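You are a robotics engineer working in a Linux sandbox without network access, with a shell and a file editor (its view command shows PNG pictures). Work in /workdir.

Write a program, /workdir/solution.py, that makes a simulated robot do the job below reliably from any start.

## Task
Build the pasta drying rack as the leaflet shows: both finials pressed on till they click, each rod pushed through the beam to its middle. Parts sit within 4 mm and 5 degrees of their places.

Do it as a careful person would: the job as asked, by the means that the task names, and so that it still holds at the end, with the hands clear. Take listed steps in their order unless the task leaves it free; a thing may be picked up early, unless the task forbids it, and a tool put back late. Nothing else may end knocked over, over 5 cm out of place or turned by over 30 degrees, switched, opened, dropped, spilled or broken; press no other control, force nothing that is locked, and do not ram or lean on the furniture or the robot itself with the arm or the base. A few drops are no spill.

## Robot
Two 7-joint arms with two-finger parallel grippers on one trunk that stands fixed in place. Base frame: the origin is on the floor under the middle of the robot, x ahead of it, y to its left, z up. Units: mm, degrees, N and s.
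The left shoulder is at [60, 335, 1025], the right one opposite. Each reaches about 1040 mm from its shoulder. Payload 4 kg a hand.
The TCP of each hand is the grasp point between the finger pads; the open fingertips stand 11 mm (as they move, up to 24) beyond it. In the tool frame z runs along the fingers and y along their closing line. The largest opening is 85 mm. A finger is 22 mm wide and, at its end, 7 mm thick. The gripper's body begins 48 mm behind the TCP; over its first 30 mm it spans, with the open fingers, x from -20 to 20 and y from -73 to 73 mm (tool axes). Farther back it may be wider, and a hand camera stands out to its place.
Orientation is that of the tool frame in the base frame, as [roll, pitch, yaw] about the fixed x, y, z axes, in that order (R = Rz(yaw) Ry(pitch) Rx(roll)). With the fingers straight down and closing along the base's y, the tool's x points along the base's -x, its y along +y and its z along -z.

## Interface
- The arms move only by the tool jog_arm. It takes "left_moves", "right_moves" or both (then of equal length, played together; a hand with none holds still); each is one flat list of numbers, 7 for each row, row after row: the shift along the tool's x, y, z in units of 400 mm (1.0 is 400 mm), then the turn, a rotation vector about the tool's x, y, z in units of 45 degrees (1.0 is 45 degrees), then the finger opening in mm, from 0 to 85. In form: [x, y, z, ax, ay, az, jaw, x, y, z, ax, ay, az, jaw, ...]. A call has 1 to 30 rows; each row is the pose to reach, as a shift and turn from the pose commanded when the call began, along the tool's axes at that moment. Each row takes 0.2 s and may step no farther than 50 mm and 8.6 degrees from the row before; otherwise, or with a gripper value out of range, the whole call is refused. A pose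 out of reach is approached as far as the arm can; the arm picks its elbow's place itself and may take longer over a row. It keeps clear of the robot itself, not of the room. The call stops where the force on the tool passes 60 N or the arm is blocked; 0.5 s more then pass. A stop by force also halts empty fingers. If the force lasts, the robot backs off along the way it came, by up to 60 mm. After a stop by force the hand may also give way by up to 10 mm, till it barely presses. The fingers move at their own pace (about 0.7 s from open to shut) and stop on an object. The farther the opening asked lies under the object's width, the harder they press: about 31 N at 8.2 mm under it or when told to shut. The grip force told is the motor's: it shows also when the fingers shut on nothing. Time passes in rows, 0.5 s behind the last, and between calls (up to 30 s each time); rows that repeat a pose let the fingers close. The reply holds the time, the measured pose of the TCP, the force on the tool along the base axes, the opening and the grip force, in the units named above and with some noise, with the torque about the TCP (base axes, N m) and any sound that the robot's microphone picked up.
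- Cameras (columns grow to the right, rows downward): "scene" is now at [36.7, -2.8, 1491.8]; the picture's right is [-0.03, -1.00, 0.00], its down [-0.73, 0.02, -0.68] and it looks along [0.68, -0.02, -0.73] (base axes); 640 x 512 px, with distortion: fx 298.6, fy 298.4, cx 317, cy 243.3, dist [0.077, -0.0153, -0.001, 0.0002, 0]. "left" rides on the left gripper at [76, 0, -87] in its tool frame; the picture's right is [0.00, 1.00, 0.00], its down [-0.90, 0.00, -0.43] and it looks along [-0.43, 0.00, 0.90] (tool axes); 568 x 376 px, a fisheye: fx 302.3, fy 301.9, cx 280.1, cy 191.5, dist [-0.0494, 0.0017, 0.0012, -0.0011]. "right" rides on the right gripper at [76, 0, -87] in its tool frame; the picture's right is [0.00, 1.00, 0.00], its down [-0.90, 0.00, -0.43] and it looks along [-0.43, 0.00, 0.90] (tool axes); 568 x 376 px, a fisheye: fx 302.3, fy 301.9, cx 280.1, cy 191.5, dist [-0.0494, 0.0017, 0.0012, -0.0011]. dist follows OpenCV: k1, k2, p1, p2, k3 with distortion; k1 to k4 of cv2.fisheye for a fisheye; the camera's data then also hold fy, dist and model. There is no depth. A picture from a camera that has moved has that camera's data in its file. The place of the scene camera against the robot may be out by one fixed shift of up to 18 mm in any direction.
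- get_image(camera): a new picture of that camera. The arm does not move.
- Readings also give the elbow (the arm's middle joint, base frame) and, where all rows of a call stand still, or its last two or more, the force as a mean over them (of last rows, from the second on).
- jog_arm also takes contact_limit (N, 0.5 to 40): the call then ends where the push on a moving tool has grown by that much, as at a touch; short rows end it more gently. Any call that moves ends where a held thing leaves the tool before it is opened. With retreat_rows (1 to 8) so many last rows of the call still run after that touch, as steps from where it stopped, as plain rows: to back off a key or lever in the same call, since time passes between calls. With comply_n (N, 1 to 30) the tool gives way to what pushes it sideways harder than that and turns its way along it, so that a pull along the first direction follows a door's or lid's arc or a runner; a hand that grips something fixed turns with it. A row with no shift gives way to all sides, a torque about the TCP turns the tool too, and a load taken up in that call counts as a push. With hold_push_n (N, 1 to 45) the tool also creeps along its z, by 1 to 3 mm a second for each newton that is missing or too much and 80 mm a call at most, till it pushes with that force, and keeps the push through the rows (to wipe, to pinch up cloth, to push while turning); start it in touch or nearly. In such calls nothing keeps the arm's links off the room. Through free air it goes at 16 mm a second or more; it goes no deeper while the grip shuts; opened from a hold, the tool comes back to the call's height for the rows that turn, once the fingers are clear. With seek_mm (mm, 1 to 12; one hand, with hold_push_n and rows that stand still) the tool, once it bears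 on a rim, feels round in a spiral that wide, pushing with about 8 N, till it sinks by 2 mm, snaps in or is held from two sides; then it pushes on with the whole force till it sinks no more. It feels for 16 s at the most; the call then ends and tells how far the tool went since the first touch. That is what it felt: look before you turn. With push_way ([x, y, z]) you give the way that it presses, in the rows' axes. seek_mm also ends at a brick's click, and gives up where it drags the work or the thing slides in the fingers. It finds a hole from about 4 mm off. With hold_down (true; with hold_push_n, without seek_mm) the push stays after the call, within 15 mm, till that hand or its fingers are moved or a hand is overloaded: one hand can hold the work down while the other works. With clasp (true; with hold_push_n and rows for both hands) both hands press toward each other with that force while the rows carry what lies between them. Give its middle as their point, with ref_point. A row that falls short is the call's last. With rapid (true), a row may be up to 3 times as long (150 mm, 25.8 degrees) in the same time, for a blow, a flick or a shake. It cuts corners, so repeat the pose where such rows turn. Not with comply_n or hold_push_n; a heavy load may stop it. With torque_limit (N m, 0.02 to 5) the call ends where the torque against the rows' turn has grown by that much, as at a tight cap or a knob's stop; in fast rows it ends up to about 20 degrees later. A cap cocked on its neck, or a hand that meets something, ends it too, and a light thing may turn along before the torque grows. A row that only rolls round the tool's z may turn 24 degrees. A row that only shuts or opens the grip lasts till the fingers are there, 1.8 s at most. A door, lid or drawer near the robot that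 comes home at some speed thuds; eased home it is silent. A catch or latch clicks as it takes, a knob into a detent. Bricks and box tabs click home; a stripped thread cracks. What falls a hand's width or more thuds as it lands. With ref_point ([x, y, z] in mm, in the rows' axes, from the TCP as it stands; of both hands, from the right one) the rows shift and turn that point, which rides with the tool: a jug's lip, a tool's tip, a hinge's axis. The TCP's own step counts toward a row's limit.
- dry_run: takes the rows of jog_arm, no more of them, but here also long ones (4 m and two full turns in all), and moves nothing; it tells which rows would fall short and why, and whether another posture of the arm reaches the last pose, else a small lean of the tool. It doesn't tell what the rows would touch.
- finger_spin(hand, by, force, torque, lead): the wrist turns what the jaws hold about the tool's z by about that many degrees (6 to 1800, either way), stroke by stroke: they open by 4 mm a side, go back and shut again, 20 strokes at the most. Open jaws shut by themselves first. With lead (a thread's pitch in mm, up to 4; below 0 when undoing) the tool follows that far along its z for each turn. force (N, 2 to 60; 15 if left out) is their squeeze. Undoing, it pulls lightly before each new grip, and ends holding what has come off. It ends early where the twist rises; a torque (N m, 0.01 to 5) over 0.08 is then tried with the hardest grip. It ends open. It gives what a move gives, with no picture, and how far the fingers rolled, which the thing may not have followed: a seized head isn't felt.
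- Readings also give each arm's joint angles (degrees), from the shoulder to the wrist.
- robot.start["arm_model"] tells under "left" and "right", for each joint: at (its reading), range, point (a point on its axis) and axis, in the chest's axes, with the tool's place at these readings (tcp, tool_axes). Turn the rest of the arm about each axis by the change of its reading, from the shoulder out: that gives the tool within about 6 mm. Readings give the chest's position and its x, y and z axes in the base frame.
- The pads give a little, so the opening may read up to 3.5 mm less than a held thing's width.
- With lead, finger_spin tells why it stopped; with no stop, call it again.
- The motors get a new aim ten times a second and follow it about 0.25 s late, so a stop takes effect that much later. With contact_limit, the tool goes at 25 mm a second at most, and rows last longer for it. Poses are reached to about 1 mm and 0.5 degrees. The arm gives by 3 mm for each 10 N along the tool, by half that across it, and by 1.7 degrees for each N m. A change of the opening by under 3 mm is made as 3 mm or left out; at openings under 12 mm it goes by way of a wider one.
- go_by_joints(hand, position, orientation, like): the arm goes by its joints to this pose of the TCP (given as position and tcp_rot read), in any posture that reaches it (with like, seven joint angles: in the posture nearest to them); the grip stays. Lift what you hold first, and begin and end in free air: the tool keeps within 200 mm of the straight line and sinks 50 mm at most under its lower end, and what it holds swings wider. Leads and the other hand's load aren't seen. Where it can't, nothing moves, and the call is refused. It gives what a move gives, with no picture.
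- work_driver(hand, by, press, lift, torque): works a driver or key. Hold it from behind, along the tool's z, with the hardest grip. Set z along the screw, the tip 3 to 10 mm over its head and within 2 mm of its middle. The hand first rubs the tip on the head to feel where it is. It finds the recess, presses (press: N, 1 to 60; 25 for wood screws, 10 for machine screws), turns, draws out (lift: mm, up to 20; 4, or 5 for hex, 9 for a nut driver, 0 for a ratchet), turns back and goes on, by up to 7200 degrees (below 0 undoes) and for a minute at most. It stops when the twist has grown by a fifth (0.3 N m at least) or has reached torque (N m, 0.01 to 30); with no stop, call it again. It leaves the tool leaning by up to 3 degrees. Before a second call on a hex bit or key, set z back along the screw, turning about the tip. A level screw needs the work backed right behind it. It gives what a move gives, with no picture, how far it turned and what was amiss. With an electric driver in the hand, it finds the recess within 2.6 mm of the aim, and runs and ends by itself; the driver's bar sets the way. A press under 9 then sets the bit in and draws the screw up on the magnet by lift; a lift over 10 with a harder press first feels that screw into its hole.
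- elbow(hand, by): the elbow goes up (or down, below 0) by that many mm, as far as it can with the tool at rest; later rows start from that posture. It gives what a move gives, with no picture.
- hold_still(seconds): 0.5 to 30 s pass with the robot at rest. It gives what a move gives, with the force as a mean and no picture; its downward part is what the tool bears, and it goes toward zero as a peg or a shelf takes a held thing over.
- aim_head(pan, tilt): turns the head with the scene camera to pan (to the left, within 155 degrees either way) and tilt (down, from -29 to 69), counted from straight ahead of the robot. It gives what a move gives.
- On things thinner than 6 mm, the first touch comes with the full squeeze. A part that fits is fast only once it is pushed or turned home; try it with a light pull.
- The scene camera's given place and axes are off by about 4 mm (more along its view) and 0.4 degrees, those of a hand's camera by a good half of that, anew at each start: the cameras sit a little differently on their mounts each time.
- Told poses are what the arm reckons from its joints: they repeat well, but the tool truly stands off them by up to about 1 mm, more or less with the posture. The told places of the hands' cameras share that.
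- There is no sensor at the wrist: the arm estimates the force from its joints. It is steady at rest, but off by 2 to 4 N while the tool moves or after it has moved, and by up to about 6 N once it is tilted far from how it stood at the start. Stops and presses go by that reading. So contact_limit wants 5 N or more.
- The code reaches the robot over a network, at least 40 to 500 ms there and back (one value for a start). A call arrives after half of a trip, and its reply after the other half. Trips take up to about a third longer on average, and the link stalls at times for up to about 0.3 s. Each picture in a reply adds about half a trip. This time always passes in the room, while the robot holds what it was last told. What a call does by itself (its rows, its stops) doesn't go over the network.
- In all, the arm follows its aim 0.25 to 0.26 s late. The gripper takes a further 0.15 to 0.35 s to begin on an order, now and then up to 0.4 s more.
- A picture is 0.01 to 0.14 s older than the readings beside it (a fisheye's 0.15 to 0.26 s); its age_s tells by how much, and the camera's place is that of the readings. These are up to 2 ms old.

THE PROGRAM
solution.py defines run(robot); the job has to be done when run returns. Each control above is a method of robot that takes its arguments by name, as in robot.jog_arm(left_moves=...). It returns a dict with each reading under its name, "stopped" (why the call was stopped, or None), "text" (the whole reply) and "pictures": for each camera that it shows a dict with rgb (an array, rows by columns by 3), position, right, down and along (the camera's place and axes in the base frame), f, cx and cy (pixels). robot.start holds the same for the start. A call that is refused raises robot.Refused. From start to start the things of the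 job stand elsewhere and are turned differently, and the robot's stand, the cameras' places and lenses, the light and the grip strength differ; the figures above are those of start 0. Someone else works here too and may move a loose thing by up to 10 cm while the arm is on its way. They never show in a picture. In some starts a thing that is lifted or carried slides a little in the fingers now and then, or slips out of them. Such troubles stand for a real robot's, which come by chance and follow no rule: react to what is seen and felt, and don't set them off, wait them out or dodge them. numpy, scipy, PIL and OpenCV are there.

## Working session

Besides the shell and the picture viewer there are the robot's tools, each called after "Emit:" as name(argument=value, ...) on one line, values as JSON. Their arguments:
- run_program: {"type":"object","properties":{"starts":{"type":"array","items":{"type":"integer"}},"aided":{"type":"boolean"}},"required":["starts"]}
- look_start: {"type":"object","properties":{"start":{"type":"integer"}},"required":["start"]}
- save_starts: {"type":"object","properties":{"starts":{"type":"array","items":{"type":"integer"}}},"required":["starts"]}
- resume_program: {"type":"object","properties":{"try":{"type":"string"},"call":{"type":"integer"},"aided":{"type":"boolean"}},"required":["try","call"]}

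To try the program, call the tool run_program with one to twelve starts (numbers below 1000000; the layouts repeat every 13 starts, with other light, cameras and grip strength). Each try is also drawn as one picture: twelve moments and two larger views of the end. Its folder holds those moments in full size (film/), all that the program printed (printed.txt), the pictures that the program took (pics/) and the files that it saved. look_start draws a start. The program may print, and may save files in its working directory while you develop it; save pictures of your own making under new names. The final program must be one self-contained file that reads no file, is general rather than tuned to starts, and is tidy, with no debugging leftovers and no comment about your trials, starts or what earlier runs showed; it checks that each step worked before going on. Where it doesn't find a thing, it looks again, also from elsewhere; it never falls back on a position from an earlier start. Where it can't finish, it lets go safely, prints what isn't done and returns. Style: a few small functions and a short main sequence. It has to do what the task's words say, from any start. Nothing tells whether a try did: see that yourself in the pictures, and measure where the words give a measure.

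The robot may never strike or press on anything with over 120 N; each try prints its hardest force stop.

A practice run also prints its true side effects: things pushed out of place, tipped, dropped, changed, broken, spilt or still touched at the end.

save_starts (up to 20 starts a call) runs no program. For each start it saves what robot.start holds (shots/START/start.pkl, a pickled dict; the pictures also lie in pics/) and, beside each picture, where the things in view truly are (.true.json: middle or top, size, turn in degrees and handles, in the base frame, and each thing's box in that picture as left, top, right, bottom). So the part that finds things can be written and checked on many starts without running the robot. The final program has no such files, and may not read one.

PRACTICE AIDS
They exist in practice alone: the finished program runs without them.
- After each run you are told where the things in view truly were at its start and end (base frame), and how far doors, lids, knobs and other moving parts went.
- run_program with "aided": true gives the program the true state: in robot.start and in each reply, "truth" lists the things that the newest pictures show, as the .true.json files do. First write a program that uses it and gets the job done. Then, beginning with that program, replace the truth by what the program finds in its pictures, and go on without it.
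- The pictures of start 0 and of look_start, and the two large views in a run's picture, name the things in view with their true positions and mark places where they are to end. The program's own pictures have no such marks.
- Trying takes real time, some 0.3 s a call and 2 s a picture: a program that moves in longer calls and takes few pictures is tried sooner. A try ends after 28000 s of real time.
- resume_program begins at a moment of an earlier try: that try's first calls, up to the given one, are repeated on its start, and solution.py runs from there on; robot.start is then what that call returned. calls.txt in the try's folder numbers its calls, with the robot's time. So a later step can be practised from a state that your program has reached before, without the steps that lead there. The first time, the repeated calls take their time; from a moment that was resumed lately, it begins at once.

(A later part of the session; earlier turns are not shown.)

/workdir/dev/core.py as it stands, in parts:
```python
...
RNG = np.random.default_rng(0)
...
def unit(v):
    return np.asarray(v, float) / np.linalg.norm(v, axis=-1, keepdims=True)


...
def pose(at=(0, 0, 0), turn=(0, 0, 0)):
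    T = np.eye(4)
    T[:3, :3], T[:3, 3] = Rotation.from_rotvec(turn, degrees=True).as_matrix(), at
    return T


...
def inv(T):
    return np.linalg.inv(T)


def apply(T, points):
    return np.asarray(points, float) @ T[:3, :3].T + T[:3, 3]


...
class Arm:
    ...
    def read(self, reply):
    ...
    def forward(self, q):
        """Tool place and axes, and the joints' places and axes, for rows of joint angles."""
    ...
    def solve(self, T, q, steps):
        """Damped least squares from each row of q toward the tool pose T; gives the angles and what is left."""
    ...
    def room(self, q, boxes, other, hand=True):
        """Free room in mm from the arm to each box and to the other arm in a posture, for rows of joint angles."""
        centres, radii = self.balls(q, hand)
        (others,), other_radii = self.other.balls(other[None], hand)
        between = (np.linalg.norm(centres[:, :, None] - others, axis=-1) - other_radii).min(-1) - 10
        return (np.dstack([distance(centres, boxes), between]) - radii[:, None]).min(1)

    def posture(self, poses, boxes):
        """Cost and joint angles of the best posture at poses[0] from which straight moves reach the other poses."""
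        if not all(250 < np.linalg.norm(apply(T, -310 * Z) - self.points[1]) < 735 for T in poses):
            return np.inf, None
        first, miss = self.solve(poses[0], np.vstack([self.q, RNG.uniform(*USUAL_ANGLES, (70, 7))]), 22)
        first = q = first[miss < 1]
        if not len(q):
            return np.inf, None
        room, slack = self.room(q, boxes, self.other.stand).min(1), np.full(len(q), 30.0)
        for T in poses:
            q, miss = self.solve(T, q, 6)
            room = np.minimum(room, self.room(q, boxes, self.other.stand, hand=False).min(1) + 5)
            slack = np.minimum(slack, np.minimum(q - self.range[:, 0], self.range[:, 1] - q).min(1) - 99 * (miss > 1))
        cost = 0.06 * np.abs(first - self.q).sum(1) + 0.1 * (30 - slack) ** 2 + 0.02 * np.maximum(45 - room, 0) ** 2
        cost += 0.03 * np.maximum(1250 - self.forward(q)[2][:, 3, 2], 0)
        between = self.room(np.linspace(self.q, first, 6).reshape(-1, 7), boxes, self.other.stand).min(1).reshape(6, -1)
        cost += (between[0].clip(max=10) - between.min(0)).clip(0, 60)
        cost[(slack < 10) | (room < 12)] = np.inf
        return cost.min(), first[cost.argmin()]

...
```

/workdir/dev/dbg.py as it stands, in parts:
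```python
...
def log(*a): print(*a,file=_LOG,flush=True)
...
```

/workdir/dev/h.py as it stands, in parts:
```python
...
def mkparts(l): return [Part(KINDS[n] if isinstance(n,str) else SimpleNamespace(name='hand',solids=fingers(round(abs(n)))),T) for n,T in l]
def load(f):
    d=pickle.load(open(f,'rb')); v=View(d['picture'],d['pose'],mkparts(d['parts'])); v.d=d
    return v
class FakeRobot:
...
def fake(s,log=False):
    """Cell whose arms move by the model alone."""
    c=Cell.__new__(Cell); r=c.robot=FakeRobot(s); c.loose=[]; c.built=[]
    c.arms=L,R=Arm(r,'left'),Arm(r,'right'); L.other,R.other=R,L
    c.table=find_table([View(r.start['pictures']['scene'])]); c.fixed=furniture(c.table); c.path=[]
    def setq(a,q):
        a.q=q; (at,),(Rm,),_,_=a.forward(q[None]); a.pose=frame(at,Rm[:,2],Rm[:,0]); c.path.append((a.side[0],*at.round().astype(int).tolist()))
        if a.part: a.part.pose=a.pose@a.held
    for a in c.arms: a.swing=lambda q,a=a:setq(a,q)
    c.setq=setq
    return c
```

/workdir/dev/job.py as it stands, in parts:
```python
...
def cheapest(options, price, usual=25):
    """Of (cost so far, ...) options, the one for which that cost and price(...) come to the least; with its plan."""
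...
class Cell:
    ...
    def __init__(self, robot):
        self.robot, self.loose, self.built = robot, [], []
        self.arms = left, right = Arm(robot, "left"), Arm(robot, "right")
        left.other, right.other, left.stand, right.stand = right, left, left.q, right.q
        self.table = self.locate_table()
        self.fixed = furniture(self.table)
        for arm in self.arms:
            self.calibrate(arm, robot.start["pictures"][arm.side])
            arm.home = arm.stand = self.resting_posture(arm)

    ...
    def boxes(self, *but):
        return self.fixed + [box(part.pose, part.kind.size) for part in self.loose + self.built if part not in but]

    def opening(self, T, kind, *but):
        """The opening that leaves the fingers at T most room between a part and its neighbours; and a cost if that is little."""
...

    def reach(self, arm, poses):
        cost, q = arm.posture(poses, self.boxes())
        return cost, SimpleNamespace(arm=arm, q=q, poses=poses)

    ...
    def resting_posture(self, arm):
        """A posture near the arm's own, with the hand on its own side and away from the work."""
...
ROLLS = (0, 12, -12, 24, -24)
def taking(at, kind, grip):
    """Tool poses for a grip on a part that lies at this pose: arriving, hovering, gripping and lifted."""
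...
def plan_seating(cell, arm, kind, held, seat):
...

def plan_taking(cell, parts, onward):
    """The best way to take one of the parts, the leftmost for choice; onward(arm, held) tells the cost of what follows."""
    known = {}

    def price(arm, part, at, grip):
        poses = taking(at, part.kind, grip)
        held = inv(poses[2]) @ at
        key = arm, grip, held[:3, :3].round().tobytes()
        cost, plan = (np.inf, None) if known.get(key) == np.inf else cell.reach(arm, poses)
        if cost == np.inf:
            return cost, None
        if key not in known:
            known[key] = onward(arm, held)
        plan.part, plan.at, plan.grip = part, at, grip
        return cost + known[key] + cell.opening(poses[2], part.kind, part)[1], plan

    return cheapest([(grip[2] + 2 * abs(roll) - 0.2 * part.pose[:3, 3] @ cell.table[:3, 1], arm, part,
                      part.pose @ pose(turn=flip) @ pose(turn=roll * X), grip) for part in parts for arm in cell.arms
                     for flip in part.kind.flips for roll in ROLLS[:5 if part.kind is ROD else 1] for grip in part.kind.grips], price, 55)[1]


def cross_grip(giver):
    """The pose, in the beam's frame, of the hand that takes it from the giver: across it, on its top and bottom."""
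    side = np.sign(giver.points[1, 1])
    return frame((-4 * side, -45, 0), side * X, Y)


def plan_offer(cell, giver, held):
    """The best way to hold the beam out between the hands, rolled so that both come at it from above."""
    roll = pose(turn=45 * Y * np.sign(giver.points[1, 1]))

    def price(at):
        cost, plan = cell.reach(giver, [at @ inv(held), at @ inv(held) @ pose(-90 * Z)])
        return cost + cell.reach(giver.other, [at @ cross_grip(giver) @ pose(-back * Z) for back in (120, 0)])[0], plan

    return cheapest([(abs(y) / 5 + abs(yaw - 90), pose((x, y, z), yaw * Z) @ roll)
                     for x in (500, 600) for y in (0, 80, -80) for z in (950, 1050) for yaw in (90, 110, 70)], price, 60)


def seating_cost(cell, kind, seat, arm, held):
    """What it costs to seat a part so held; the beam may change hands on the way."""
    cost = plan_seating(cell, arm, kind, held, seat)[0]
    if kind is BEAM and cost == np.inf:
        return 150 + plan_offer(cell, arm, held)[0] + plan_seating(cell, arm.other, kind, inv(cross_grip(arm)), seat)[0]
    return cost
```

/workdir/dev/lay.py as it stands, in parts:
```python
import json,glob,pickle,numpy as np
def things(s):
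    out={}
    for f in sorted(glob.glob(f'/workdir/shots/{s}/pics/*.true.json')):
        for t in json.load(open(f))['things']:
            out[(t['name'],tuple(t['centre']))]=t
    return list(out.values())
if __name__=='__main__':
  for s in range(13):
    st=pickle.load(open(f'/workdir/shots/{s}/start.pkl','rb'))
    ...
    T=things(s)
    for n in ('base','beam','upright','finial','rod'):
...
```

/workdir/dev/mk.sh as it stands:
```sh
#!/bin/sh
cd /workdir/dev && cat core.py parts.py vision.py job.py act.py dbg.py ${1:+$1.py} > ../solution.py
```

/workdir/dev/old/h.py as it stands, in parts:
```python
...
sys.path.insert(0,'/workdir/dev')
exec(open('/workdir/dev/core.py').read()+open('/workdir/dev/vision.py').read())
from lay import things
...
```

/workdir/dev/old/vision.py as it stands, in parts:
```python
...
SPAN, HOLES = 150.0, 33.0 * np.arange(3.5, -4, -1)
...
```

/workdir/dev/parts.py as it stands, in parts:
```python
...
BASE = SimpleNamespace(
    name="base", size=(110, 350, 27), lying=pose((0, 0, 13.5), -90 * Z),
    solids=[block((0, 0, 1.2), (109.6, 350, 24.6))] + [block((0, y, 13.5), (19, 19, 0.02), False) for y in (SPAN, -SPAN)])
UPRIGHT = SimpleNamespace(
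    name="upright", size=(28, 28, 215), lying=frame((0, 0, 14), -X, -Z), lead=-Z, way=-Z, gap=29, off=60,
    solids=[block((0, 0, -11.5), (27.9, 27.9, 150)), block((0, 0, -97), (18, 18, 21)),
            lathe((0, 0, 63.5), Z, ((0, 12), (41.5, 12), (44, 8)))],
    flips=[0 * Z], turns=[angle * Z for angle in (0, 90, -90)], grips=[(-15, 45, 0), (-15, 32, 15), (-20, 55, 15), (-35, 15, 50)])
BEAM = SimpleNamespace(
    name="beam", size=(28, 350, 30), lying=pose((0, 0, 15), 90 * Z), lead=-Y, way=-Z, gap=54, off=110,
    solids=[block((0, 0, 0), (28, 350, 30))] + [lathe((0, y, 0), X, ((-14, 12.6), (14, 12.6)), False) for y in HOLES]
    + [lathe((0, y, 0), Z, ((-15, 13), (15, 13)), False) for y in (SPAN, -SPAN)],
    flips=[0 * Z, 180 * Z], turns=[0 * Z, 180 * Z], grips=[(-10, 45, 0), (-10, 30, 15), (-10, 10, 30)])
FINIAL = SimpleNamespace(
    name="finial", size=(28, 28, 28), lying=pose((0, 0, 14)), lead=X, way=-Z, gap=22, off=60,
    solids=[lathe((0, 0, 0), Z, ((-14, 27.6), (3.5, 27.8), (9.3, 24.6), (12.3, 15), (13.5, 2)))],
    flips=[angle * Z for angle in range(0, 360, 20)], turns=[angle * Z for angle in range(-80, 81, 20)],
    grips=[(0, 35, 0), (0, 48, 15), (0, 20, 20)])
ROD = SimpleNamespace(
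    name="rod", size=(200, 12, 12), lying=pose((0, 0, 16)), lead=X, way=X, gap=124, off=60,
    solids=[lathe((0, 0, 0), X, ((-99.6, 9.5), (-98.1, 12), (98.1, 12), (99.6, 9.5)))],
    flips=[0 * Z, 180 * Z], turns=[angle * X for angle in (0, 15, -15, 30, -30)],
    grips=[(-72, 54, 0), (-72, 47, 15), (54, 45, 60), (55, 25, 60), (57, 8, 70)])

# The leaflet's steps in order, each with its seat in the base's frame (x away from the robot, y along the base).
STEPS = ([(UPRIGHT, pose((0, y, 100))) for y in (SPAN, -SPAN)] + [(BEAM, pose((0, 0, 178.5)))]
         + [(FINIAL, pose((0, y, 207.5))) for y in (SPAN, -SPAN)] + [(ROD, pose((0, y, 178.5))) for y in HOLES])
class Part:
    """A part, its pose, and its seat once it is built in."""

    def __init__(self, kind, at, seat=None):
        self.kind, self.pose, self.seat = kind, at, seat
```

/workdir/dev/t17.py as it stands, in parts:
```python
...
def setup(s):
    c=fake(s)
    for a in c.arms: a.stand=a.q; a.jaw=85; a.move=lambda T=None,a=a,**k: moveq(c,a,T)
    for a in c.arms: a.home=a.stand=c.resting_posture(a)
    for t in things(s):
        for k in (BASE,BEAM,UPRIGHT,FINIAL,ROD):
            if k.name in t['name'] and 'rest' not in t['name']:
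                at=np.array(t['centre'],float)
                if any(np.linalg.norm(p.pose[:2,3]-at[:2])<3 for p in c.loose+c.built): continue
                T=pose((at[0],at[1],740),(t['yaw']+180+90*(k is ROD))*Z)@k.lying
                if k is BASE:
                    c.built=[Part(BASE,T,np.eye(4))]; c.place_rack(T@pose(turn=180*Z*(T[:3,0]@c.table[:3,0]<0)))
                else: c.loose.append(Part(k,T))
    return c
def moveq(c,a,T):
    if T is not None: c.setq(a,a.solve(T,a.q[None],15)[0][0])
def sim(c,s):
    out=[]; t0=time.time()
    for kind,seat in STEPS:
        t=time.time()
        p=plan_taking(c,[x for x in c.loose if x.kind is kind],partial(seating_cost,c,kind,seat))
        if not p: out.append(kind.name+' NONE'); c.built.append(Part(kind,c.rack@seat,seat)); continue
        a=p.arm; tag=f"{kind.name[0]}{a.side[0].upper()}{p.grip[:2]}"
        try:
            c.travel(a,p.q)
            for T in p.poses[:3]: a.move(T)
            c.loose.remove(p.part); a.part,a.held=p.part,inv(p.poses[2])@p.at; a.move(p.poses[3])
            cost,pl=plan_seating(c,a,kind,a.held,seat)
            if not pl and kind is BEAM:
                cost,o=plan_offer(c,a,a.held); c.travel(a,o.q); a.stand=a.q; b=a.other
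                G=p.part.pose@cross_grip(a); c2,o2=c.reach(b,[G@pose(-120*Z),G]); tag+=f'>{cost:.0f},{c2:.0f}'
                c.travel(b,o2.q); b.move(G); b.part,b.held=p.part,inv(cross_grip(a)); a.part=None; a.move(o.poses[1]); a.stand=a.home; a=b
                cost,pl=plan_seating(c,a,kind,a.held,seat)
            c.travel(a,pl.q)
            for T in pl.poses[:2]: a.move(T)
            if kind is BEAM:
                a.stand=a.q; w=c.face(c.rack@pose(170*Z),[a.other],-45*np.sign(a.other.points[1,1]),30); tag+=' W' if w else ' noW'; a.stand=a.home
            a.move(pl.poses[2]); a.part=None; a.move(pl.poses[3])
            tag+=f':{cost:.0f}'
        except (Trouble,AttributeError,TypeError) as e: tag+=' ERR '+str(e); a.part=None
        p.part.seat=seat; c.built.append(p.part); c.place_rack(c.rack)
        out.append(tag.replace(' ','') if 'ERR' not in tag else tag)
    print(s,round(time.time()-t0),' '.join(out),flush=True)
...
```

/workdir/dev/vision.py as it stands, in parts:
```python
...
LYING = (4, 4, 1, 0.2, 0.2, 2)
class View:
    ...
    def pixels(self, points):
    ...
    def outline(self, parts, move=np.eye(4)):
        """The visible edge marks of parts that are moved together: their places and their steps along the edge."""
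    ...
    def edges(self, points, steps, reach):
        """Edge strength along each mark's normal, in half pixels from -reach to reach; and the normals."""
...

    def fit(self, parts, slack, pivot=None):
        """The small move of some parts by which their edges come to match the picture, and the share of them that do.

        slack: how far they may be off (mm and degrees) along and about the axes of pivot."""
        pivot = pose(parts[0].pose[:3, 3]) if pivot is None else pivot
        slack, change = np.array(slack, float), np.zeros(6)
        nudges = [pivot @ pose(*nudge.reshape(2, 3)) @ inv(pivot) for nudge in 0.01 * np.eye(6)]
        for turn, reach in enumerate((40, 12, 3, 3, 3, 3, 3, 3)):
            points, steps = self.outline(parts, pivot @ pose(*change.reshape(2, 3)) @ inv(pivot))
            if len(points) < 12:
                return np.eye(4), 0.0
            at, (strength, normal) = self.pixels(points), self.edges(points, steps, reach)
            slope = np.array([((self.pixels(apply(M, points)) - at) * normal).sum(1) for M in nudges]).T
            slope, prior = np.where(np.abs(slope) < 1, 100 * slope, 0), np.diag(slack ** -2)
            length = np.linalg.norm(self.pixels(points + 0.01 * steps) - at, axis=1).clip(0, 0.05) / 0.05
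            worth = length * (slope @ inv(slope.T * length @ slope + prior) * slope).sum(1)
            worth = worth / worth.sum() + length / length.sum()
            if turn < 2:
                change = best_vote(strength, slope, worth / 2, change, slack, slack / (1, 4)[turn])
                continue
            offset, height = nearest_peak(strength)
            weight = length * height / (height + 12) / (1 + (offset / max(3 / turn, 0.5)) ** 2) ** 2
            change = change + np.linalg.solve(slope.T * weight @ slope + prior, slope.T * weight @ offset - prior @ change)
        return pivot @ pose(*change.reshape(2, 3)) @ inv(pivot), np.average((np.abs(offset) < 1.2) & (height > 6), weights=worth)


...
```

View /workdir/pics/a.png

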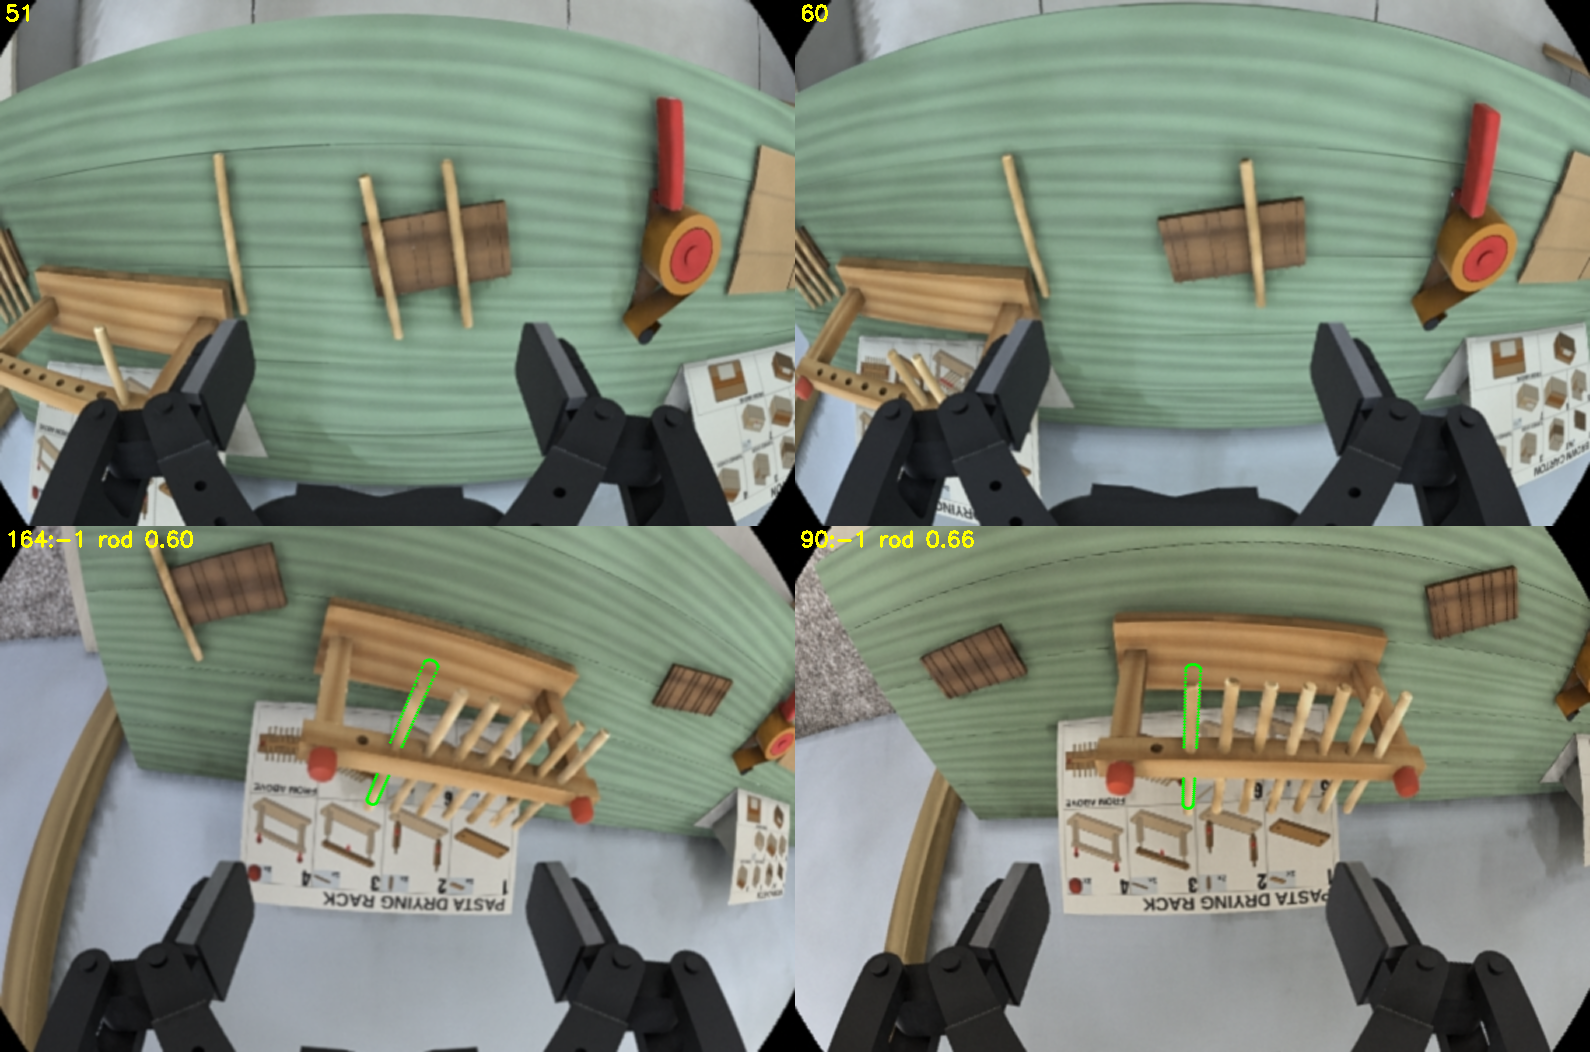

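```bash
cd /workdir/dev; python - <<'EOF'
p='vision.py'; s=open(p).read()
s=s.replace('''    def fit(self, parts, slack, pivot=None):''','''    def support(self, part, move):
        """How well the picture bears out a part so moved: its outline counts for it where an edge is, else against."""
        points, steps = self.outline([part], move)
        if not len(points):
            return 0.0
        strength = self.edges(points, steps, 1)[0].max(1)
        return (strength / (strength + 15) - 0.35) @ np.linalg.norm(self.pixels(points + steps) - self.pixels(points), axis=1).clip(0, 20)

    def fit(self, parts, slack, pivot=None):''')
open(p,'w').write(s)
EOF
cat > t26.py <<'EOF'
from h import *
def truths(run):
    out={}; T=None
    for l in open(run+'/log.txt'):
        if l.startswith('      T '): T=l
        if 'look v' in l: out[int(l.split('v')[1])]={int(a):float(b) for a,b in re.findall(r'(-?\d+):(-?[\d.]+)',T.split(' X ')[-1])}
    return out
res={}
for run in sorted(glob.glob('/workdir/runs/025_*'))[::2]:
    tr=truths(run); k=0
    for n,xs in tr.items():
        if not xs: continue
        v=load(run+'/v%03d.pkl'%n); F=v.d['fits']
        if not F or not F[-1]['name']=='rod' or F[-1]['slack'][0]!=2: continue
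        k+=1
        if k>14: break
        f=F[-1]; rod=mkparts(f['parts'])[0]; v.parts=mkparts(f['others'])+[rod]; rack=[p for p in v.parts if p.kind is BASE][0].pose
        seat=inv(rack)@rod.pose; y=HOLES[np.abs(HOLES-seat[1,3]).argmin()]; tx=[x for yy,x in xs.items() if abs(yy-y)<8]
        if not tx: continue
        rod.pose=rack@pose((-3,y,178.5)); hole=rack@pose((0,y,178.5))
        M,_=v.fit([rod],(0.1,0.5,0.3,0.1,0.2,1.5),hole); rod.pose=M@rod.pose
        t=time.time(); d=np.arange(-25,25,1.); sc=[v.support(rod,pose(s*rod.pose[:3,0])) for s in d]; t=time.time()-t
        rod.pose=pose(d[np.argmax(sc)]*rod.pose[:3,0])@rod.pose
        M,sh=v.fit([rod],(1,0.5,0.3,0.1,0.2,.5),hole); x=(inv(rack)@M@rod.pose)[0,3]
        cam=apply(inv(rack),v.pose[:3,3]); kind='over' if cam[2]>450 else 'nudge' if abs(v.d['parts'][0][0])<1 or abs(v.d['parts'][1][0])<1 else 'slide'
        res.setdefault(kind,[]).append((x-tx[0],sh))
for k,r in res.items(): r=np.array(r); print(k,len(r),np.sort(r[:,0]).round(1),r[:,1].min())
print(t)
EOF
python t26.py
cat > t27.py <<'EOF'
from h import *
out=[]
for run in sorted(glob.glob('/workdir/runs/025_*')):
    for fn in sorted(glob.glob(run+'/v*.pkl')):
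        v=load(fn); F=v.d['fits']
        if len(F)!=1 or F[0]['name']!='rod' or F[0]['slack'][0]!=4: continue
        f=F[0]; rod=mkparts(f['parts'])[0]
        if np.linalg.norm(rod.pose[:3,3]-v.pose[:3,3])>280: continue
        v.parts=mkparts(f['others'])+[rod]; r=[]
        T0=f['move']@rod.pose; ray=unit(T0[:3,3]-v.pose[:3,3])
        for z in (756,746):
            rod.pose=pose(ray*(z-T0[2,3])/ray[2])@T0
            M,sh=v.fit([rod],LYING); M2,sh2=v.fit([rod],(4,4,6,4,4,2)); T=M2@rod.pose
            r+=[round(sh,2),round(sh2,2),round(T[2,3],1),round(np.degrees(np.arcsin(T[2,0])),1)]
        print(fn[-14:-4],[float(x) for x in r])
EOF
python t27.py | awk 'NR%2==1 || /t18/'
```

```text
slide 16 [-1.4 -1.3 -0.8 -0.2 -0.1  0.1  0.1  0.4  0.5  0.7  1.   1.2  2.   2.4  3.1  5. ] 0.7180026390393572
nudge 50 [-2.  -2.  -2.  -1.9 -1.9 -1.8 -1.  -0.9 -0.7 -0.6 -0.6 -0.6 -0.5 -0.4 -0.3 -0.3 -0.1 -0.   0.1  0.2  0.3  0.3  0.3  0.4  0.4  0.4  0.4  0.5  0.5  0.8  0.9  1.   1.   1.1  1.2  1.2  1.2  1.3  1.3
  1.3  1.3  1.3  1.3  1.4  1.4  2.   2.   2.   3.   3.1] 0.7014877434826613
over 4 [-3.1 -1.   6.2  7.4] 0.7911993571324272
0.1468183994293213
art14/v034 [0.97, 1.0, 757.4, -0.4, 0.73, 0.92, 756.1, 0.2]
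art15/v029 [1.0, 0.98, 756.9, -0.3, 0.88, 1.0, 755.9, 0.2]
art15/v039 [1.0, 1.0, 756.0, 0.2, 0.9, 1.0, 755.1, 0.6]
art15/v049 [1.0, 1.0, 757.2, -0.3, 0.73, 0.87, 755.1, -1.1]
art15/v066 [1.0, 1.0, 757.0, -0.4, 0.86, 1.0, 756.2, 0.1]
art17/v028 [1.0, 1.0, 756.6, -0.8, 0.77, 0.88, 754.8, -1.3]
art18/v045 [1.0, 1.0, 756.3, -0.3, 0.74, 0.87, 754.1, -1.2]
art18/v050 [1.0, 1.0, 755.9, -0.7, 0.83, 0.95, 753.5, -1.4]
art18/v054 [1.0, 1.0, 757.6, -0.7, 0.62, 0.9, 756.1, -0.7]
art18/v059 [1.0, 1.0, 755.4, -0.2, 0.75, 0.87, 753.2, -1.2]
art18/v063 [1.0, 1.0, 757.3, -1.0, 0.66, 0.88, 754.4, -1.8]
art18/v068 [0.79, 1.0, 747.6, -0.7, 1.0, 0.88, 745.1, -1.4]
art18/v069 [0.77, 1.0, 747.7, -0.7, 1.0, 1.0, 744.6, -1.8]
art18/v075 [1.0, 1.0, 757.4, -0.7, 0.89, 1.0, 756.3, -0.1]
art18/v080 [1.0, 1.0, 757.8, -0.8, 0.79, 1.0, 756.7, -0.3]
art18/v085 [1.0, 1.0, 757.1, -0.6, 0.89, 1.0, 756.2, -0.1]
art19/v036 [1.0, 1.0, 756.9, -0.2, 0.91, 1.0, 755.9, 0.3]
art21/v035 [1.0, 1.0, 755.8, -0.1, 0.75, 0.87, 753.4, -0.8]
art21/v045 [1.0, 1.0, 756.3, -0.2, 0.74, 0.88, 754.1, -1.1]
art21/v055 [1.0, 1.0, 756.7, -0.5, 0.63, 0.88, 753.7, -0.8]
art21/v067 [1.0, 0.97, 760.4, -0.0, 0.6, 0.97, 757.0, 1.8]
art22/v028 [1.0, 1.0, 757.3, -0.9, 0.76, 0.92, 756.3, -1.0]
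art24/v035 [1.0, 1.0, 756.5, -0.4, 0.7, 0.89, 754.4, -1.5]
art25/v027 [1.0, 1.0, 757.6, -0.8, 1.0, 1.0, 754.2, 0.9]
art25/v049 [1.0, 1.0, 755.5, -1.0, 0.93, 1.0, 752.3, 0.9]
art25/v069 [0.98, 0.99, 755.8, -0.5, 0.91, 0.99, 752.4, 1.3]
art25/v089 [1.0, 1.0, 757.0, -0.4, 0.7, 0.87, 755.1, -1.0]
```

```bash
cd /workdir/dev; mkdir -p old/v3; cp core.py parts.py vision.py job.py act.py dbg.py old/v3/; python - <<'EOF'
def sub(p,*pairs):
    s=open(p).read()
    for a,b in pairs:
        assert s.count(a)==1,(p,a,s.count(a)); s=s.replace(a,b)
    open(p,'w').write(s)
sub('core.py',
('''    def posture(self, poses, boxes):
        """Cost and joint angles of the best posture at poses[0] from which straight moves reach the other poses."""
''','''    def posture(self, poses, boxes, onward=None):
        """Cost and joint angles of the best posture at poses[0] from which straight moves reach the other poses.

        The way to it should be short and free; if a load is then to be carried to an onward posture, that way instead."""
'''),
('''        first, miss = self.solve(poses[0], np.vstack([self.q, RNG''','''        near, haste = self.q if onward is None else onward, 0.06 if onward is None and not self.part else 0.15
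        first, miss = self.solve(poses[0], np.vstack([near, RNG'''),
('''cost = 0.06 * np.abs(first - self.q).sum(1)''','''cost = haste * np.abs(first - near).sum(1)'''),
('''self.room(np.linspace(self.q, first, 6)''','''self.room(np.linspace(near, first, 6)'''))
sub('parts.py',
('''
# The leaflet's steps''','''BEAM.tipped = SimpleNamespace(**vars(BEAM) | dict(lying=pose((0, 0, 14), 90 * Z) @ pose(turn=90 * Y), flips=[0 * X, 180 * X]))
FINIAL.tipped = SimpleNamespace(**vars(FINIAL) | dict(lying=UPRIGHT.lying, lead=-Z, flips=[0 * Z], grips=[(-10, 45, 0), (-10, 56, 15), (-12, 32, 15)]))

# The leaflet's steps'''),
("turns=[0 * Z, 180 * Z], grips=[(-10, 45","turns=[0 * Z, 180 * Z, 180 * X], grips=[(-10, 45"),
('''    """A part, its pose, and its seat once it is built in."""''','''    """A part and its pose.  lie: its kind, or that kind tipped over.  seat: its pose in the rack, once it is built in."""'''),
("self.kind, self.pose, self.seat = kind, at, seat","self.kind, self.lie, self.pose, self.seat = kind, kind, at, seat"))
sub('job.py',
('''    def reach(self, arm, poses):
        cost, q = arm.posture(poses, self.boxes())''','''    def reach(self, arm, poses, onward=None):
        cost, q = arm.posture(poses, self.boxes(), onward)'''),
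("self.robot, self.loose, self.built = robot, [], []","self.robot, self.loose, self.built, self.setbacks = robot, [], [], 0"))
s=open('job.py').read()
a=s.index('def plan_taking'); b=s.index('def cross_grip')
s=s[:a]+'''def plan_taking(cell, kind, seat):
    """The best way to take up a part for a seat.  What lies in the rack's way goes first, else the leftmost;
    after setbacks the choice is varied."""
    onward, options = {}, []

    def price(arm, part, at, grip):
        poses = taking(at, part.lie, grip)
        held = inv(poses[2]) @ at
        key = arm, grip, held[:3, :3].round().tobytes()
        if key not in onward:
            onward[key] = plan_carrying(cell, arm, part, held, seat)
        if not onward[key][1]:
            return np.inf, None
        cost, plan = cell.reach(arm, poses, onward[key][1].q)
        plan.part, plan.at, plan.grip = part, at, grip
        return cost + onward[key][0] + (cost < np.inf and cell.opening(poses[2], kind, part)[1]), plan

    for part in (part for part in cell.loose if part.kind is kind):
        y = apply(inv(cell.rack), part.pose[:3, 3])[1]
        rank = -0.2 * y - 200 * (kind is ROD and abs(y) < 210)
        options += [(rank + grip[2] + 2 * abs(roll) + RNG.uniform(0, 30 * cell.setbacks), arm, part,
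                     part.pose @ pose(turn=flip) @ pose(turn=roll * X), grip) for arm in cell.arms
                    for flip in part.lie.flips for roll in ROLLS[:5 if kind is ROD else 1] for grip in part.lie.grips]
    return cheapest(options, price, 65)[1]


'''+s[b:]
a=s.index('def seating_cost')
s=s[:a]+'''def plan_carrying(cell, arm, part, held, seat):
    """What it costs to seat a part so held, and the plan for where it goes first; the beam may change hands on the way."""
    cost, plan = plan_seating(cell, arm, part.kind, held, seat)
    if part.lie is BEAM and not plan:
        cost, plan = plan_offer(cell, arm, held)
        cost += 150 + plan_seating(cell, arm.other, BEAM, inv(cross_grip(arm)), seat)[0]
    return cost, plan
'''
s=s.replace("for x in (500, 600) for y","for x in (560, 640) for y")
open('job.py','w').write(s)
sub('h.py',("c.loose=[]; c.built=[]","c.loose=[]; c.built=[]; c.setbacks=0"))
sub('t17.py',("p=plan_taking(c,[x for x in c.loose if x.kind is kind],partial(seating_cost,c,kind,seat))","p=plan_taking(c,kind,seat)"),
("    for a in c.arms: a.home=a.stand=c.resting_posture(a)\n","""    for a in c.arms: a.home=a.stand=c.resting_posture(a)
    c.track=[]
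    def swing(q,a):
        if a.part: c.track+=list(apply(inv(c.table),a.forward(np.linspace(a.q,q,8))[0]))
        c.setq(a,q)
    for a in c.arms: a.swing=lambda q,a=a:swing(q,a)
"""),
("            tag+=f':{cost:.0f}'\n","""            tr=np.array(c.track); c.track=[]; tag+=':x%d,z%d,L%d'%(tr[:,0].min()/10,tr[:,2].max()/10-74,np.linalg.norm(np.diff(tr,axis=0),axis=1).sum()/10)
"""),('{p.grip[:2]}','{p.grip[1]}'),
("                else: c.loose.append(Part(k,T))","""                else:
                    c.loose.append(Part(k,T))
                    if os.environ.get('TIP') and hasattr(k,'tipped'): c.loose[-1].lie=k.tipped; c.loose[-1].pose=pose((at[0],at[1],740),(t['yaw']+180)*Z)@k.tipped.lying"""),
("for kind,seat in STEPS:","for kind,seat in STEPS[:5 if os.environ.get('TIP') else 13]:"))
EOF
export OMP_NUM_THREADS=1 OPENBLAS_NUM_THREADS=1; (python t17.py 0 1 2 3 4 5 6 > o1.txt 2>&1 &) ; timeout 560 python t17.py 7 8 9 10 11 12 > o2.txt 2>&1; sleep 45; cat o1.txt o2.txt
```

```text
0 13 0 52 uR32:x10,z37,L69 uR32:x11,z19,L26 bR10>41,21W:x5,z24,L62 fL35:x19,z30,L21 fR35:x17,z30,L26 rL54:x7,z23,L44 rL54:x7,z28,L58 rL54:x7,z26,L55 rL54:x7,z33,L72 rR47:x8,z30,L60 rR47:x8,z27,L50 rR25:x23,z25,L20 rR45:x21,z24,L18
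1 13 1 20 uR32:x11,z19,L38 uR32:x13,z18,L16 bR10>65,23W:x15,z32,L72 fL35:x4,z30,L35 fR35:x12,z30,L29 rR54:x10,z24,L22 rL54:x11,z24,L22 rL54:x7,z23,L26 rL54:x6,z23,L29 rR54:x8,z29,L59 rR54:x7,z26,L46 rR54:x6,z25,L49 rR54:x5,z26,L50
2 13 2 20 uR32:x11,z26,L47 uR32:x10,z34,L61 bR30>53,15W:x8,z24,L74 fL35:x6,z30,L33 fL35:x5,z30,L30 rR54:x8,z24,L24 rR54:x8,z24,L24 rL54:x8,z23,L27 rL54:x7,z24,L26 rR47:x8,z28,L49 rR47:x7,z24,L42 rR47:x7,z24,L46 rR47:x7,z29,L52
3 13 3 24 uR32:x8,z18,L25 uR32:x9,z18,L24 bR10>36,19W:x6,z24,L68 fL35:x19,z30,L21 fR35:x3,z30,L31 rL47:x5,z24,L39 rL54:x5,z26,L45 rL54:x5,z29,L45 rL54:x5,z27,L44 rL54:x5,z24,L26 rL54:x6,z24,L26 rL54:x6,z24,L26 rL54:x6,z24,L26
4 13 4 14 uR32:x10,z18,L26 uR32:x9,z40,L77 bR45W:x18,z33,L29 fL35:x4,z30,L36 fL35:x3,z30,L32 rL54:x12,z23,L27 rL54:x11,z24,L28 rL54:x10,z26,L31 rL54:x9,z25,L29 rR47:x9,z28,L54 rR54:x7,z31,L54 rR54:x6,z34,L61 rR54:x6,z33,L56
5 13 5 19 uL45:x7,z31,L57 uR45:x5,z20,L33 bR10>37,20W:x7,z26,L64 fL35:x24,z30,L24 fR35:x24,z30,L20 rL54:x11,z24,L38 rL54:x11,z24,L37 rL54:x11,z24,L37 rL54:x10,z26,L38 rR47:x11,z29,L45 rR47:x10,z25,L39 rR47:x10,z25,L39 rR47:x10,z24,L37
6 13 6 34 uR32:x7,z18,L30 uR32:x-7,z19,L81 bR45W:x14,z33,L30 fL35:x2,z30,L34 fR35:x13,z30,L21 rL47:x7,z24,L35 rL47:x6,z24,L35 rR54:x5,z24,L29 rR54:x4,z24,L35 rR47:x4,z43,L83 rR54:x3,z42,L84 rR47:x3,z43,L82 rR47:x2,z24,L50
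7 13 7 36 uR45:x10,z21,L30 uR32:x11,z20,L31 bR10>36,17W:x6,z24,L75 fL35:x4,z30,L33 fR35:x4,z30,L37 rR54:x9,z24,L37 rL54:x9,z25,L38 rL54:x5,z24,L45 rL54:x10,z27,L39 rL54:x10,z24,L24 rR47:x12,z24,L24 rR47:x11,z24,L26 rR47:x9,z24,L26
8 13 8 37 uR32:x7,z20,L29 uR32:x10,z19,L26 bR10>37,17W:x1,z24,L70 fL35:x14,z30,L28 fR35:x23,z30,L33 rL54:x3,z25,L40 rL54:x4,z26,L41 rL54:x4,z27,L41 rL54:x5,z32,L45 rL54:x6,z24,L32 rR45:x20,z24,L31 rR45:x20,z24,L32 rR45:x21,z24,L33
9 13 9 16 uR32:x9,z20,L20 uR45:x6,z19,L27 bL45W:x17,z33,L28 fL35:x3,z30,L28 fR35:x33,z30,L23 rL54:x3,z23,L35 rL54:x5,z26,L39 rL54:x6,z27,L44 rL54:x7,z26,L41 rR54:x9,z23,L29 rR54:x10,z23,L30 rR54:x11,z23,L30 rR54:x12,z23,L30
10 13 10 36 uR32:x7,z49,L95 uR32:x9,z41,L78 bR45W:x14,z33,L28 fL35:x16,z30,L26 fL35:x5,z30,L27 rR54:x9,z24,L13 rR54:x8,z24,L24 rR54:x6,z24,L25 rR54:x6,z24,L24 rR47:x5,z29,L56 rR25:x16,z27,L43 rR25:x17,z25,L40 rR25:x16,z25,L37
11 13 11 18 uR32:x13,z24,L30 uR45:x8,z19,L45 bL45W:x19,z33,L27 fL35:x10,z30,L31 fR35:x28,z30,L24 rL47:x5,z24,L36 rL47:x6,z27,L42 rL47:x7,z26,L42 rL47:x8,z29,L45 rL54:x8,z24,L31 rL54:x8,z24,L31 rL54:x9,z24,L32 rL54:x9,z24,L32
12 13 12 46 uL32:x9,z18,L18 uL32:x9,z19,L25 bL30W:x15,z35,L32 fL35:x3,z30,L32 fL35:x3,z30,L33 rL25:x16,z28,L37 rL8:x18,z27,L32 rL25:x17,z29,L48 rL25:x18,z41,L61 rR54:x3,z24,L41 rL47:x4,z23,L38 rL54:x4,z23,L40 rL54:x4,z23,L42
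```

```bash
cd /workdir/dev; export OMP_NUM_THREADS=1 OPENBLAS_NUM_THREADS=1 TIP=1; (python t17.py 0 1 2 3 4 5 6 > o1.txt 2>&1 &) ; timeout 560 python t17.py 7 8 9 10 11 12 > o2.txt 2>&1; sleep 20; cat o1.txt o2.txt | sed 's/u[LR][^ ]* //g'
```

```text
0 13 0 9 bL45W:x5,z24,L29 fL32:x18,z28,L18 fL32:x16,z28,L23
1 13 1 10 bL30W:x19,z24,L25 fL32:x3,z28,L33 fR32:x11,z28,L33
2 13 2 7 bL45W:x19,z24,L20 fR45:x5,z29,L33 fR45:x4,z29,L37
3 13 3 7 bL45W:x15,z24,L22 fL32:x18,z28,L24 fR32:x4,z28,L34
4 13 4 6 bL30W:x18,z24,L21 fR45:x3,z29,L38 fR45:x3,z29,L34
5 13 5 9 bL45W:x18,z24,L21 fL32:x23,z28,L19 finial NONE
6 13 6 9 bL45W:x14,z24,L20 fL32:x2,z28,L37 fR45:x12,z29,L23
7 13 7 8 bL45W:x18,z24,L24 fR32:x5,z28,L32 fR32:x5,z28,L39
8 13 8 7 bL45W:x16,z24,L24 finial NONE finial NONE
9 13 9 6 bR45W:x17,z13,L11 fR32:x3,z28,L27 finial NONE
10 13 10 10 bL30W:x14,z24,L25 fL32:x17,z28,L40 fR45:x5,z29,L28
11 13 11 6 bR45W:x18,z14,L15 fR45:x10,z29,L29 fR45:x31,z29,L36
12 13 12 10 bL45noW:x12,z21,L22 fL32:x4,z40,L53 fL32:x1,z28,L30
```

```bash
cd /workdir/dev; cat > t28.py <<'EOF'
# chain of in-hand rod fits under different slacks; tip offset at each probe vs. outcome
from h import *
METH={'free':[(7,.5,7,.5,8,.5)],'t.4':[(.4,.4,.4,.3,8,.3),(7,.5,7,.5,8,.5)],'t.2':[(.2,.4,.2,.3,8,.3),(7,.5,7,.5,8,.5)]}
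for run in sorted(glob.glob('/workdir/runs/025_*')):
    if run[-2:] not in sys.argv[1:]: continue
    held=None; n=None
    for l in open(run+'/log.txt'):
        if l.startswith('STEP'): held=None; step=l.split()[1]
        if 'look v' in l: n=int(l.split('v')[1])
        if ' rod s7 ' in l:
            v=load(run+'/v%03d.pkl'%n); f=v.d['fits'][-1]; rod=mkparts(f['parts'])[0]; v.parts=mkparts(f['others'])+[rod]; tool=f['pivot']
            cam=inv(tool)@v.pose; rack=[p for p in v.parts if p.kind is BASE][0].pose
            if held is None: held={m:inv(tool)@rod.pose for m in METH}; won={m:'' for m in METH}
            for m,sl in METH.items():
                rod.pose=tool@held[m]; fits=[v.fit([rod],s,tool@pose(10*Z)) for s in sl]; k=np.argmax([f[1]-.05*i for i,f in enumerate(fits)])
                held[m]=inv(tool)@fits[k][0]@rod.pose; won[m]+='w' if k else ''
        if '< start_rod' in l:
            v=load(run+'/v%03d.pkl'%n); tool=v.pose@inv(cam); s=''
            for m in METH:
                T=inv(rack)@tool@held[m]; tip=apply(T,100*X); s+=' | %s y%+.1f z%+.1f p%+.1f %s'%(m,tip[1]-HOLES[int(step)-5],tip[2]-178.5,np.degrees(T[2,0]),won[m])
            print(run[-2:],step,'IN ' if 'True' in l else 'out',s)
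EOF
python t28.py 14 17 21 23 25
```

```text
14 5 out  | free y-0.0 z+2.1 p+0.7  | t.4 y-0.0 z+1.4 p+1.1  | t.2 y-0.0 z+1.4 p+1.1 
14 5 IN   | free y-0.7 z+1.9 p+0.6  | t.4 y-0.7 z+1.0 p+1.0  | t.2 y-0.7 z+1.0 p+1.0 
14 6 IN   | free y+0.2 z-0.4 p-0.3  | t.4 y+0.2 z-0.7 p-0.0  | t.2 y+0.2 z-0.7 p-0.0 
17 5 out  | free y+0.0 z-0.1 p-0.0  | t.4 y+0.0 z+0.0 p-0.9  | t.2 y+0.0 z+0.0 p-0.9 
17 5 IN   | free y-0.0 z-0.7 p-0.5  | t.4 y-0.1 z-0.6 p-1.4  | t.2 y-0.1 z-0.6 p-1.5 
21 5 IN   | free y+0.6 z-0.3 p-0.4  | t.4 y+0.6 z+0.1 p-0.3  | t.2 y+0.6 z+0.1 p-0.3 
21 6 IN   | free y-0.3 z-1.0 p-0.6  | t.4 y-0.3 z+0.0 p-0.4  | t.2 y-0.3 z+0.0 p-0.4 
21 7 IN   | free y-0.3 z-0.5 p-0.3  | t.4 y-0.3 z-0.1 p-0.2  | t.2 y-0.3 z-0.0 p-0.2 
21 8 IN   | free y+0.4 z-0.8 p-0.0  | t.4 y+0.7 z-1.7 p-0.5  | t.2 y+0.7 z-1.8 p-0.5 
21 9 IN   | free y+0.2 z+0.2 p+0.3  | t.4 y+0.2 z-0.0 p+1.0  | t.2 y+0.2 z-0.0 p+1.0 
21 10 IN   | free y+0.2 z+0.9 p-0.2  | t.4 y+0.3 z-2.5 p-2.9  | t.2 y+0.3 z-3.0 p-3.6 
21 11 out  | free y+0.4 z+1.2 p-1.1  | t.4 y+0.4 z+1.6 p-1.1 w | t.2 y+0.4 z+1.7 p-1.0 w
21 11 out  | free y-0.0 z+1.4 p-0.4  | t.4 y+0.0 z+1.6 p-0.3 w | t.2 y+0.0 z+1.8 p-0.1 w
21 11 IN   | free y+0.1 z+2.3 p-0.8  | t.4 y+0.1 z+1.6 p-0.8 w | t.2 y+0.1 z+1.8 p-0.6 w
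21 12 out  | free y-0.3 z+1.5 p-1.4  | t.4 y-0.2 z-0.4 p-3.3  | t.2 y-0.2 z-0.6 p-3.5 
21 12 out  | free y+0.9 z+2.0 p-0.4  | t.4 y+1.0 z+0.3 p-2.4  | t.2 y+1.0 z+0.1 p-2.6 
21 12 out  | free y-0.3 z+2.1 p-0.7  | t.4 y-0.3 z+0.5 p-2.4  | t.2 y-0.3 z+0.2 p-2.9 
21 12 out  | free y+0.3 z-1.9 p-1.2  | t.4 y+0.3 z-4.0 p-2.9  | t.2 y+0.3 z-4.3 p-3.3 
21 12 out  | free y-2.0 z+0.1 p-0.6  | t.4 y-2.0 z-1.9 p-2.4  | t.2 y-2.0 z-2.3 p-2.9 
21 12 out  | free y+1.9 z+2.0 p-0.4  | t.4 y+1.8 z-0.6 p-2.9  | t.2 y+1.8 z-0.9 p-3.3 
21 12 IN   | free y+0.1 z+3.3 p-0.8  | t.4 y+0.1 z+0.2 p-3.0  | t.2 y+0.1 z-0.0 p-3.3 
23 5 out  | free y-0.4 z+0.6 p+0.3  | t.4 y-0.4 z-0.5 p-0.6  | t.2 y-0.4 z-0.5 p-0.6 
23 5 IN   | free y+0.0 z+0.9 p+0.3  | t.4 y+0.0 z-0.0 p-0.4  | t.2 y+0.0 z-0.0 p-0.4 
25 5 out  | free y+0.1 z+0.0 p-1.0  | t.4 y-0.6 z-1.2 p-4.1  | t.2 y-0.8 z-1.6 p-4.8 
25 5 IN   | free y-0.5 z-0.6 p-1.0  | t.4 y-1.3 z-1.9 p-3.9  | t.2 y-1.7 z-2.5 p-4.7 
25 6 IN   | free y+0.1 z-0.6 p+0.1  | t.4 y+0.4 z-1.2 p-0.7 w | t.2 y+0.1 z-0.6 p+0.1 ww
25 7 IN   | free y-0.2 z-0.4 p+0.0  | t.4 y+0.0 z-0.7 p-1.6  | t.2 y+0.1 z-0.8 p-1.9 
25 8 out  | free y+0.0 z-0.3 p-0.8  | t.4 y+0.0 z+1.8 p+0.1  | t.2 y+0.0 z+1.7 p-0.0 
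25 8 IN   | free y-0.6 z-0.6 p-0.9  | t.4 y-0.6 z+1.2 p-0.2  | t.2 y-0.6 z+1.2 p-0.2 
25 9 out  | free y+0.2 z+0.6 p-0.1  | t.4 y+0.5 z+0.2 p-0.3 w | t.2 y-0.0 z+1.1 p-0.3 
25 9 out  | free y+0.2 z+0.5 p-0.6  | t.4 y+0.2 z+0.4 p-0.7 w | t.2 y-0.5 z+1.9 p+0.0 
25 9 IN   | free y+0.1 z+0.4 p-0.0  | t.4 y+0.1 z+0.3 p-0.1 w | t.2 y-0.1 z+0.6 p+0.1 w
25 10 out  | free y-0.9 z+0.5 p+0.0  | t.4 y-0.9 z+0.6 p+0.2  | t.2 y-0.9 z+0.6 p+0.2 
25 10 IN   | free y+0.3 z-0.8 p-0.4  | t.4 y+0.2 z-0.7 p-0.2  | t.2 y+0.2 z-0.6 p-0.1 
25 11 IN   | free y-0.8 z+1.4 p+0.7  | t.4 y+0.3 z-0.4 p-0.3  | t.2 y+0.3 z-0.4 p-0.3 
```

```bash
cd /workdir/dev; cat > t29.py <<'EOF'
import re,glob,numpy as np
np.set_printoptions(precision=2,suppress=True,linewidth=200)
rows=[]
for f in glob.glob('/workdir/runs/025_*/log.txt'):
    seq=[]
    for l in open(f):
        m=re.match(r' +[\d.]+ ([lr]) move (\[[^]]*\]) F(\[[^]]*\]) .* e(\[[^]]*\])( cl)?',l)
        if m:
            p,e=np.array(eval(m[2])),np.array(eval(m[4]))
            if np.abs(e).max()>2.2 or 'stopped' in l: seq=[]; continue
            seq.append((p,e,bool(m[5])))
            if len(seq)>=4: rows.append((np.linalg.norm(seq[-1][0]-seq[-2][0]),np.linalg.norm(seq[-2][0]-seq[-3][0]),seq[-1][2],seq[-1][1],seq[-2][1],seq[-3][1]))
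        elif ' gbj ' in l: seq=[]
for name,sel in (('tiny',lambda r:r[0]<2.5),('4-9',lambda r:2.5<r[0]<9),('9-25 cl',lambda r:9<r[0]<25 and r[2]),('9-25',lambda r:9<r[0]<25 and not r[2]),('long',lambda r:r[0]>25)):
    R=[r for r in rows if sel(r)]; a,b,c=(np.array([r[i] for r in R]) for i in (3,4,5))
    co=np.array([np.linalg.lstsq(np.c_[b[:,k],c[:,k]],a[:,k],rcond=None)[0] for k in range(6)])
    print(name,len(R),'mean',a.mean(0),'sd',a.std(0),'\n   lag1',co[:,0],'lag2',co[:,1])
EOF
python t29.py
```

```text
tiny 302 mean [ 0.03 -0.01 -0.04 -0.01 -0.    0.01] sd [0.5  0.49 0.48 0.21 0.2  0.22] 
   lag1 [-0.63 -0.63 -0.54 -0.52 -0.39 -0.51] lag2 [-0.23 -0.33 -0.26 -0.41 -0.21 -0.34]
4-9 118 mean [-0.05  0.01 -0.07  0.02 -0.    0.01] sd [0.54 0.48 0.46 0.18 0.22 0.19] 
   lag1 [-0.54 -0.49 -0.32 -0.37 -0.4  -0.46] lag2 [-0.33  0.06 -0.14 -0.19 -0.49 -0.29]
9-25 cl 101 mean [-0.33  0.   -0.39  0.01 -0.01 -0.01] sd [0.91 0.37 0.82 0.19 0.17 0.16] 
   lag1 [-0.25 -0.23 -0.48 -0.33 -0.16 -0.36] lag2 [ 0.02 -0.18 -0.28 -0.32 -0.21 -0.32]
9-25 254 mean [ 0.18 -0.07 -0.21  0.01  0.09  0.  ] sd [0.46 0.48 0.53 0.18 0.22 0.19] 
   lag1 [-0.62 -0.5  -0.71 -0.42 -0.66 -0.43] lag2 [-0.32 -0.41 -0.52 -0.35 -0.36 -0.37]
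long 799 mean [ 0.02 -0.02 -0.11 -0.    0.01 -0.  ] sd [0.54 0.52 0.5  0.17 0.18 0.17] 
   lag1 [-0.41 -0.43 -0.35 -0.35 -0.3  -0.31] lag2 [-0.14 -0.23 -0.18 -0.4  -0.29 -0.28]
```

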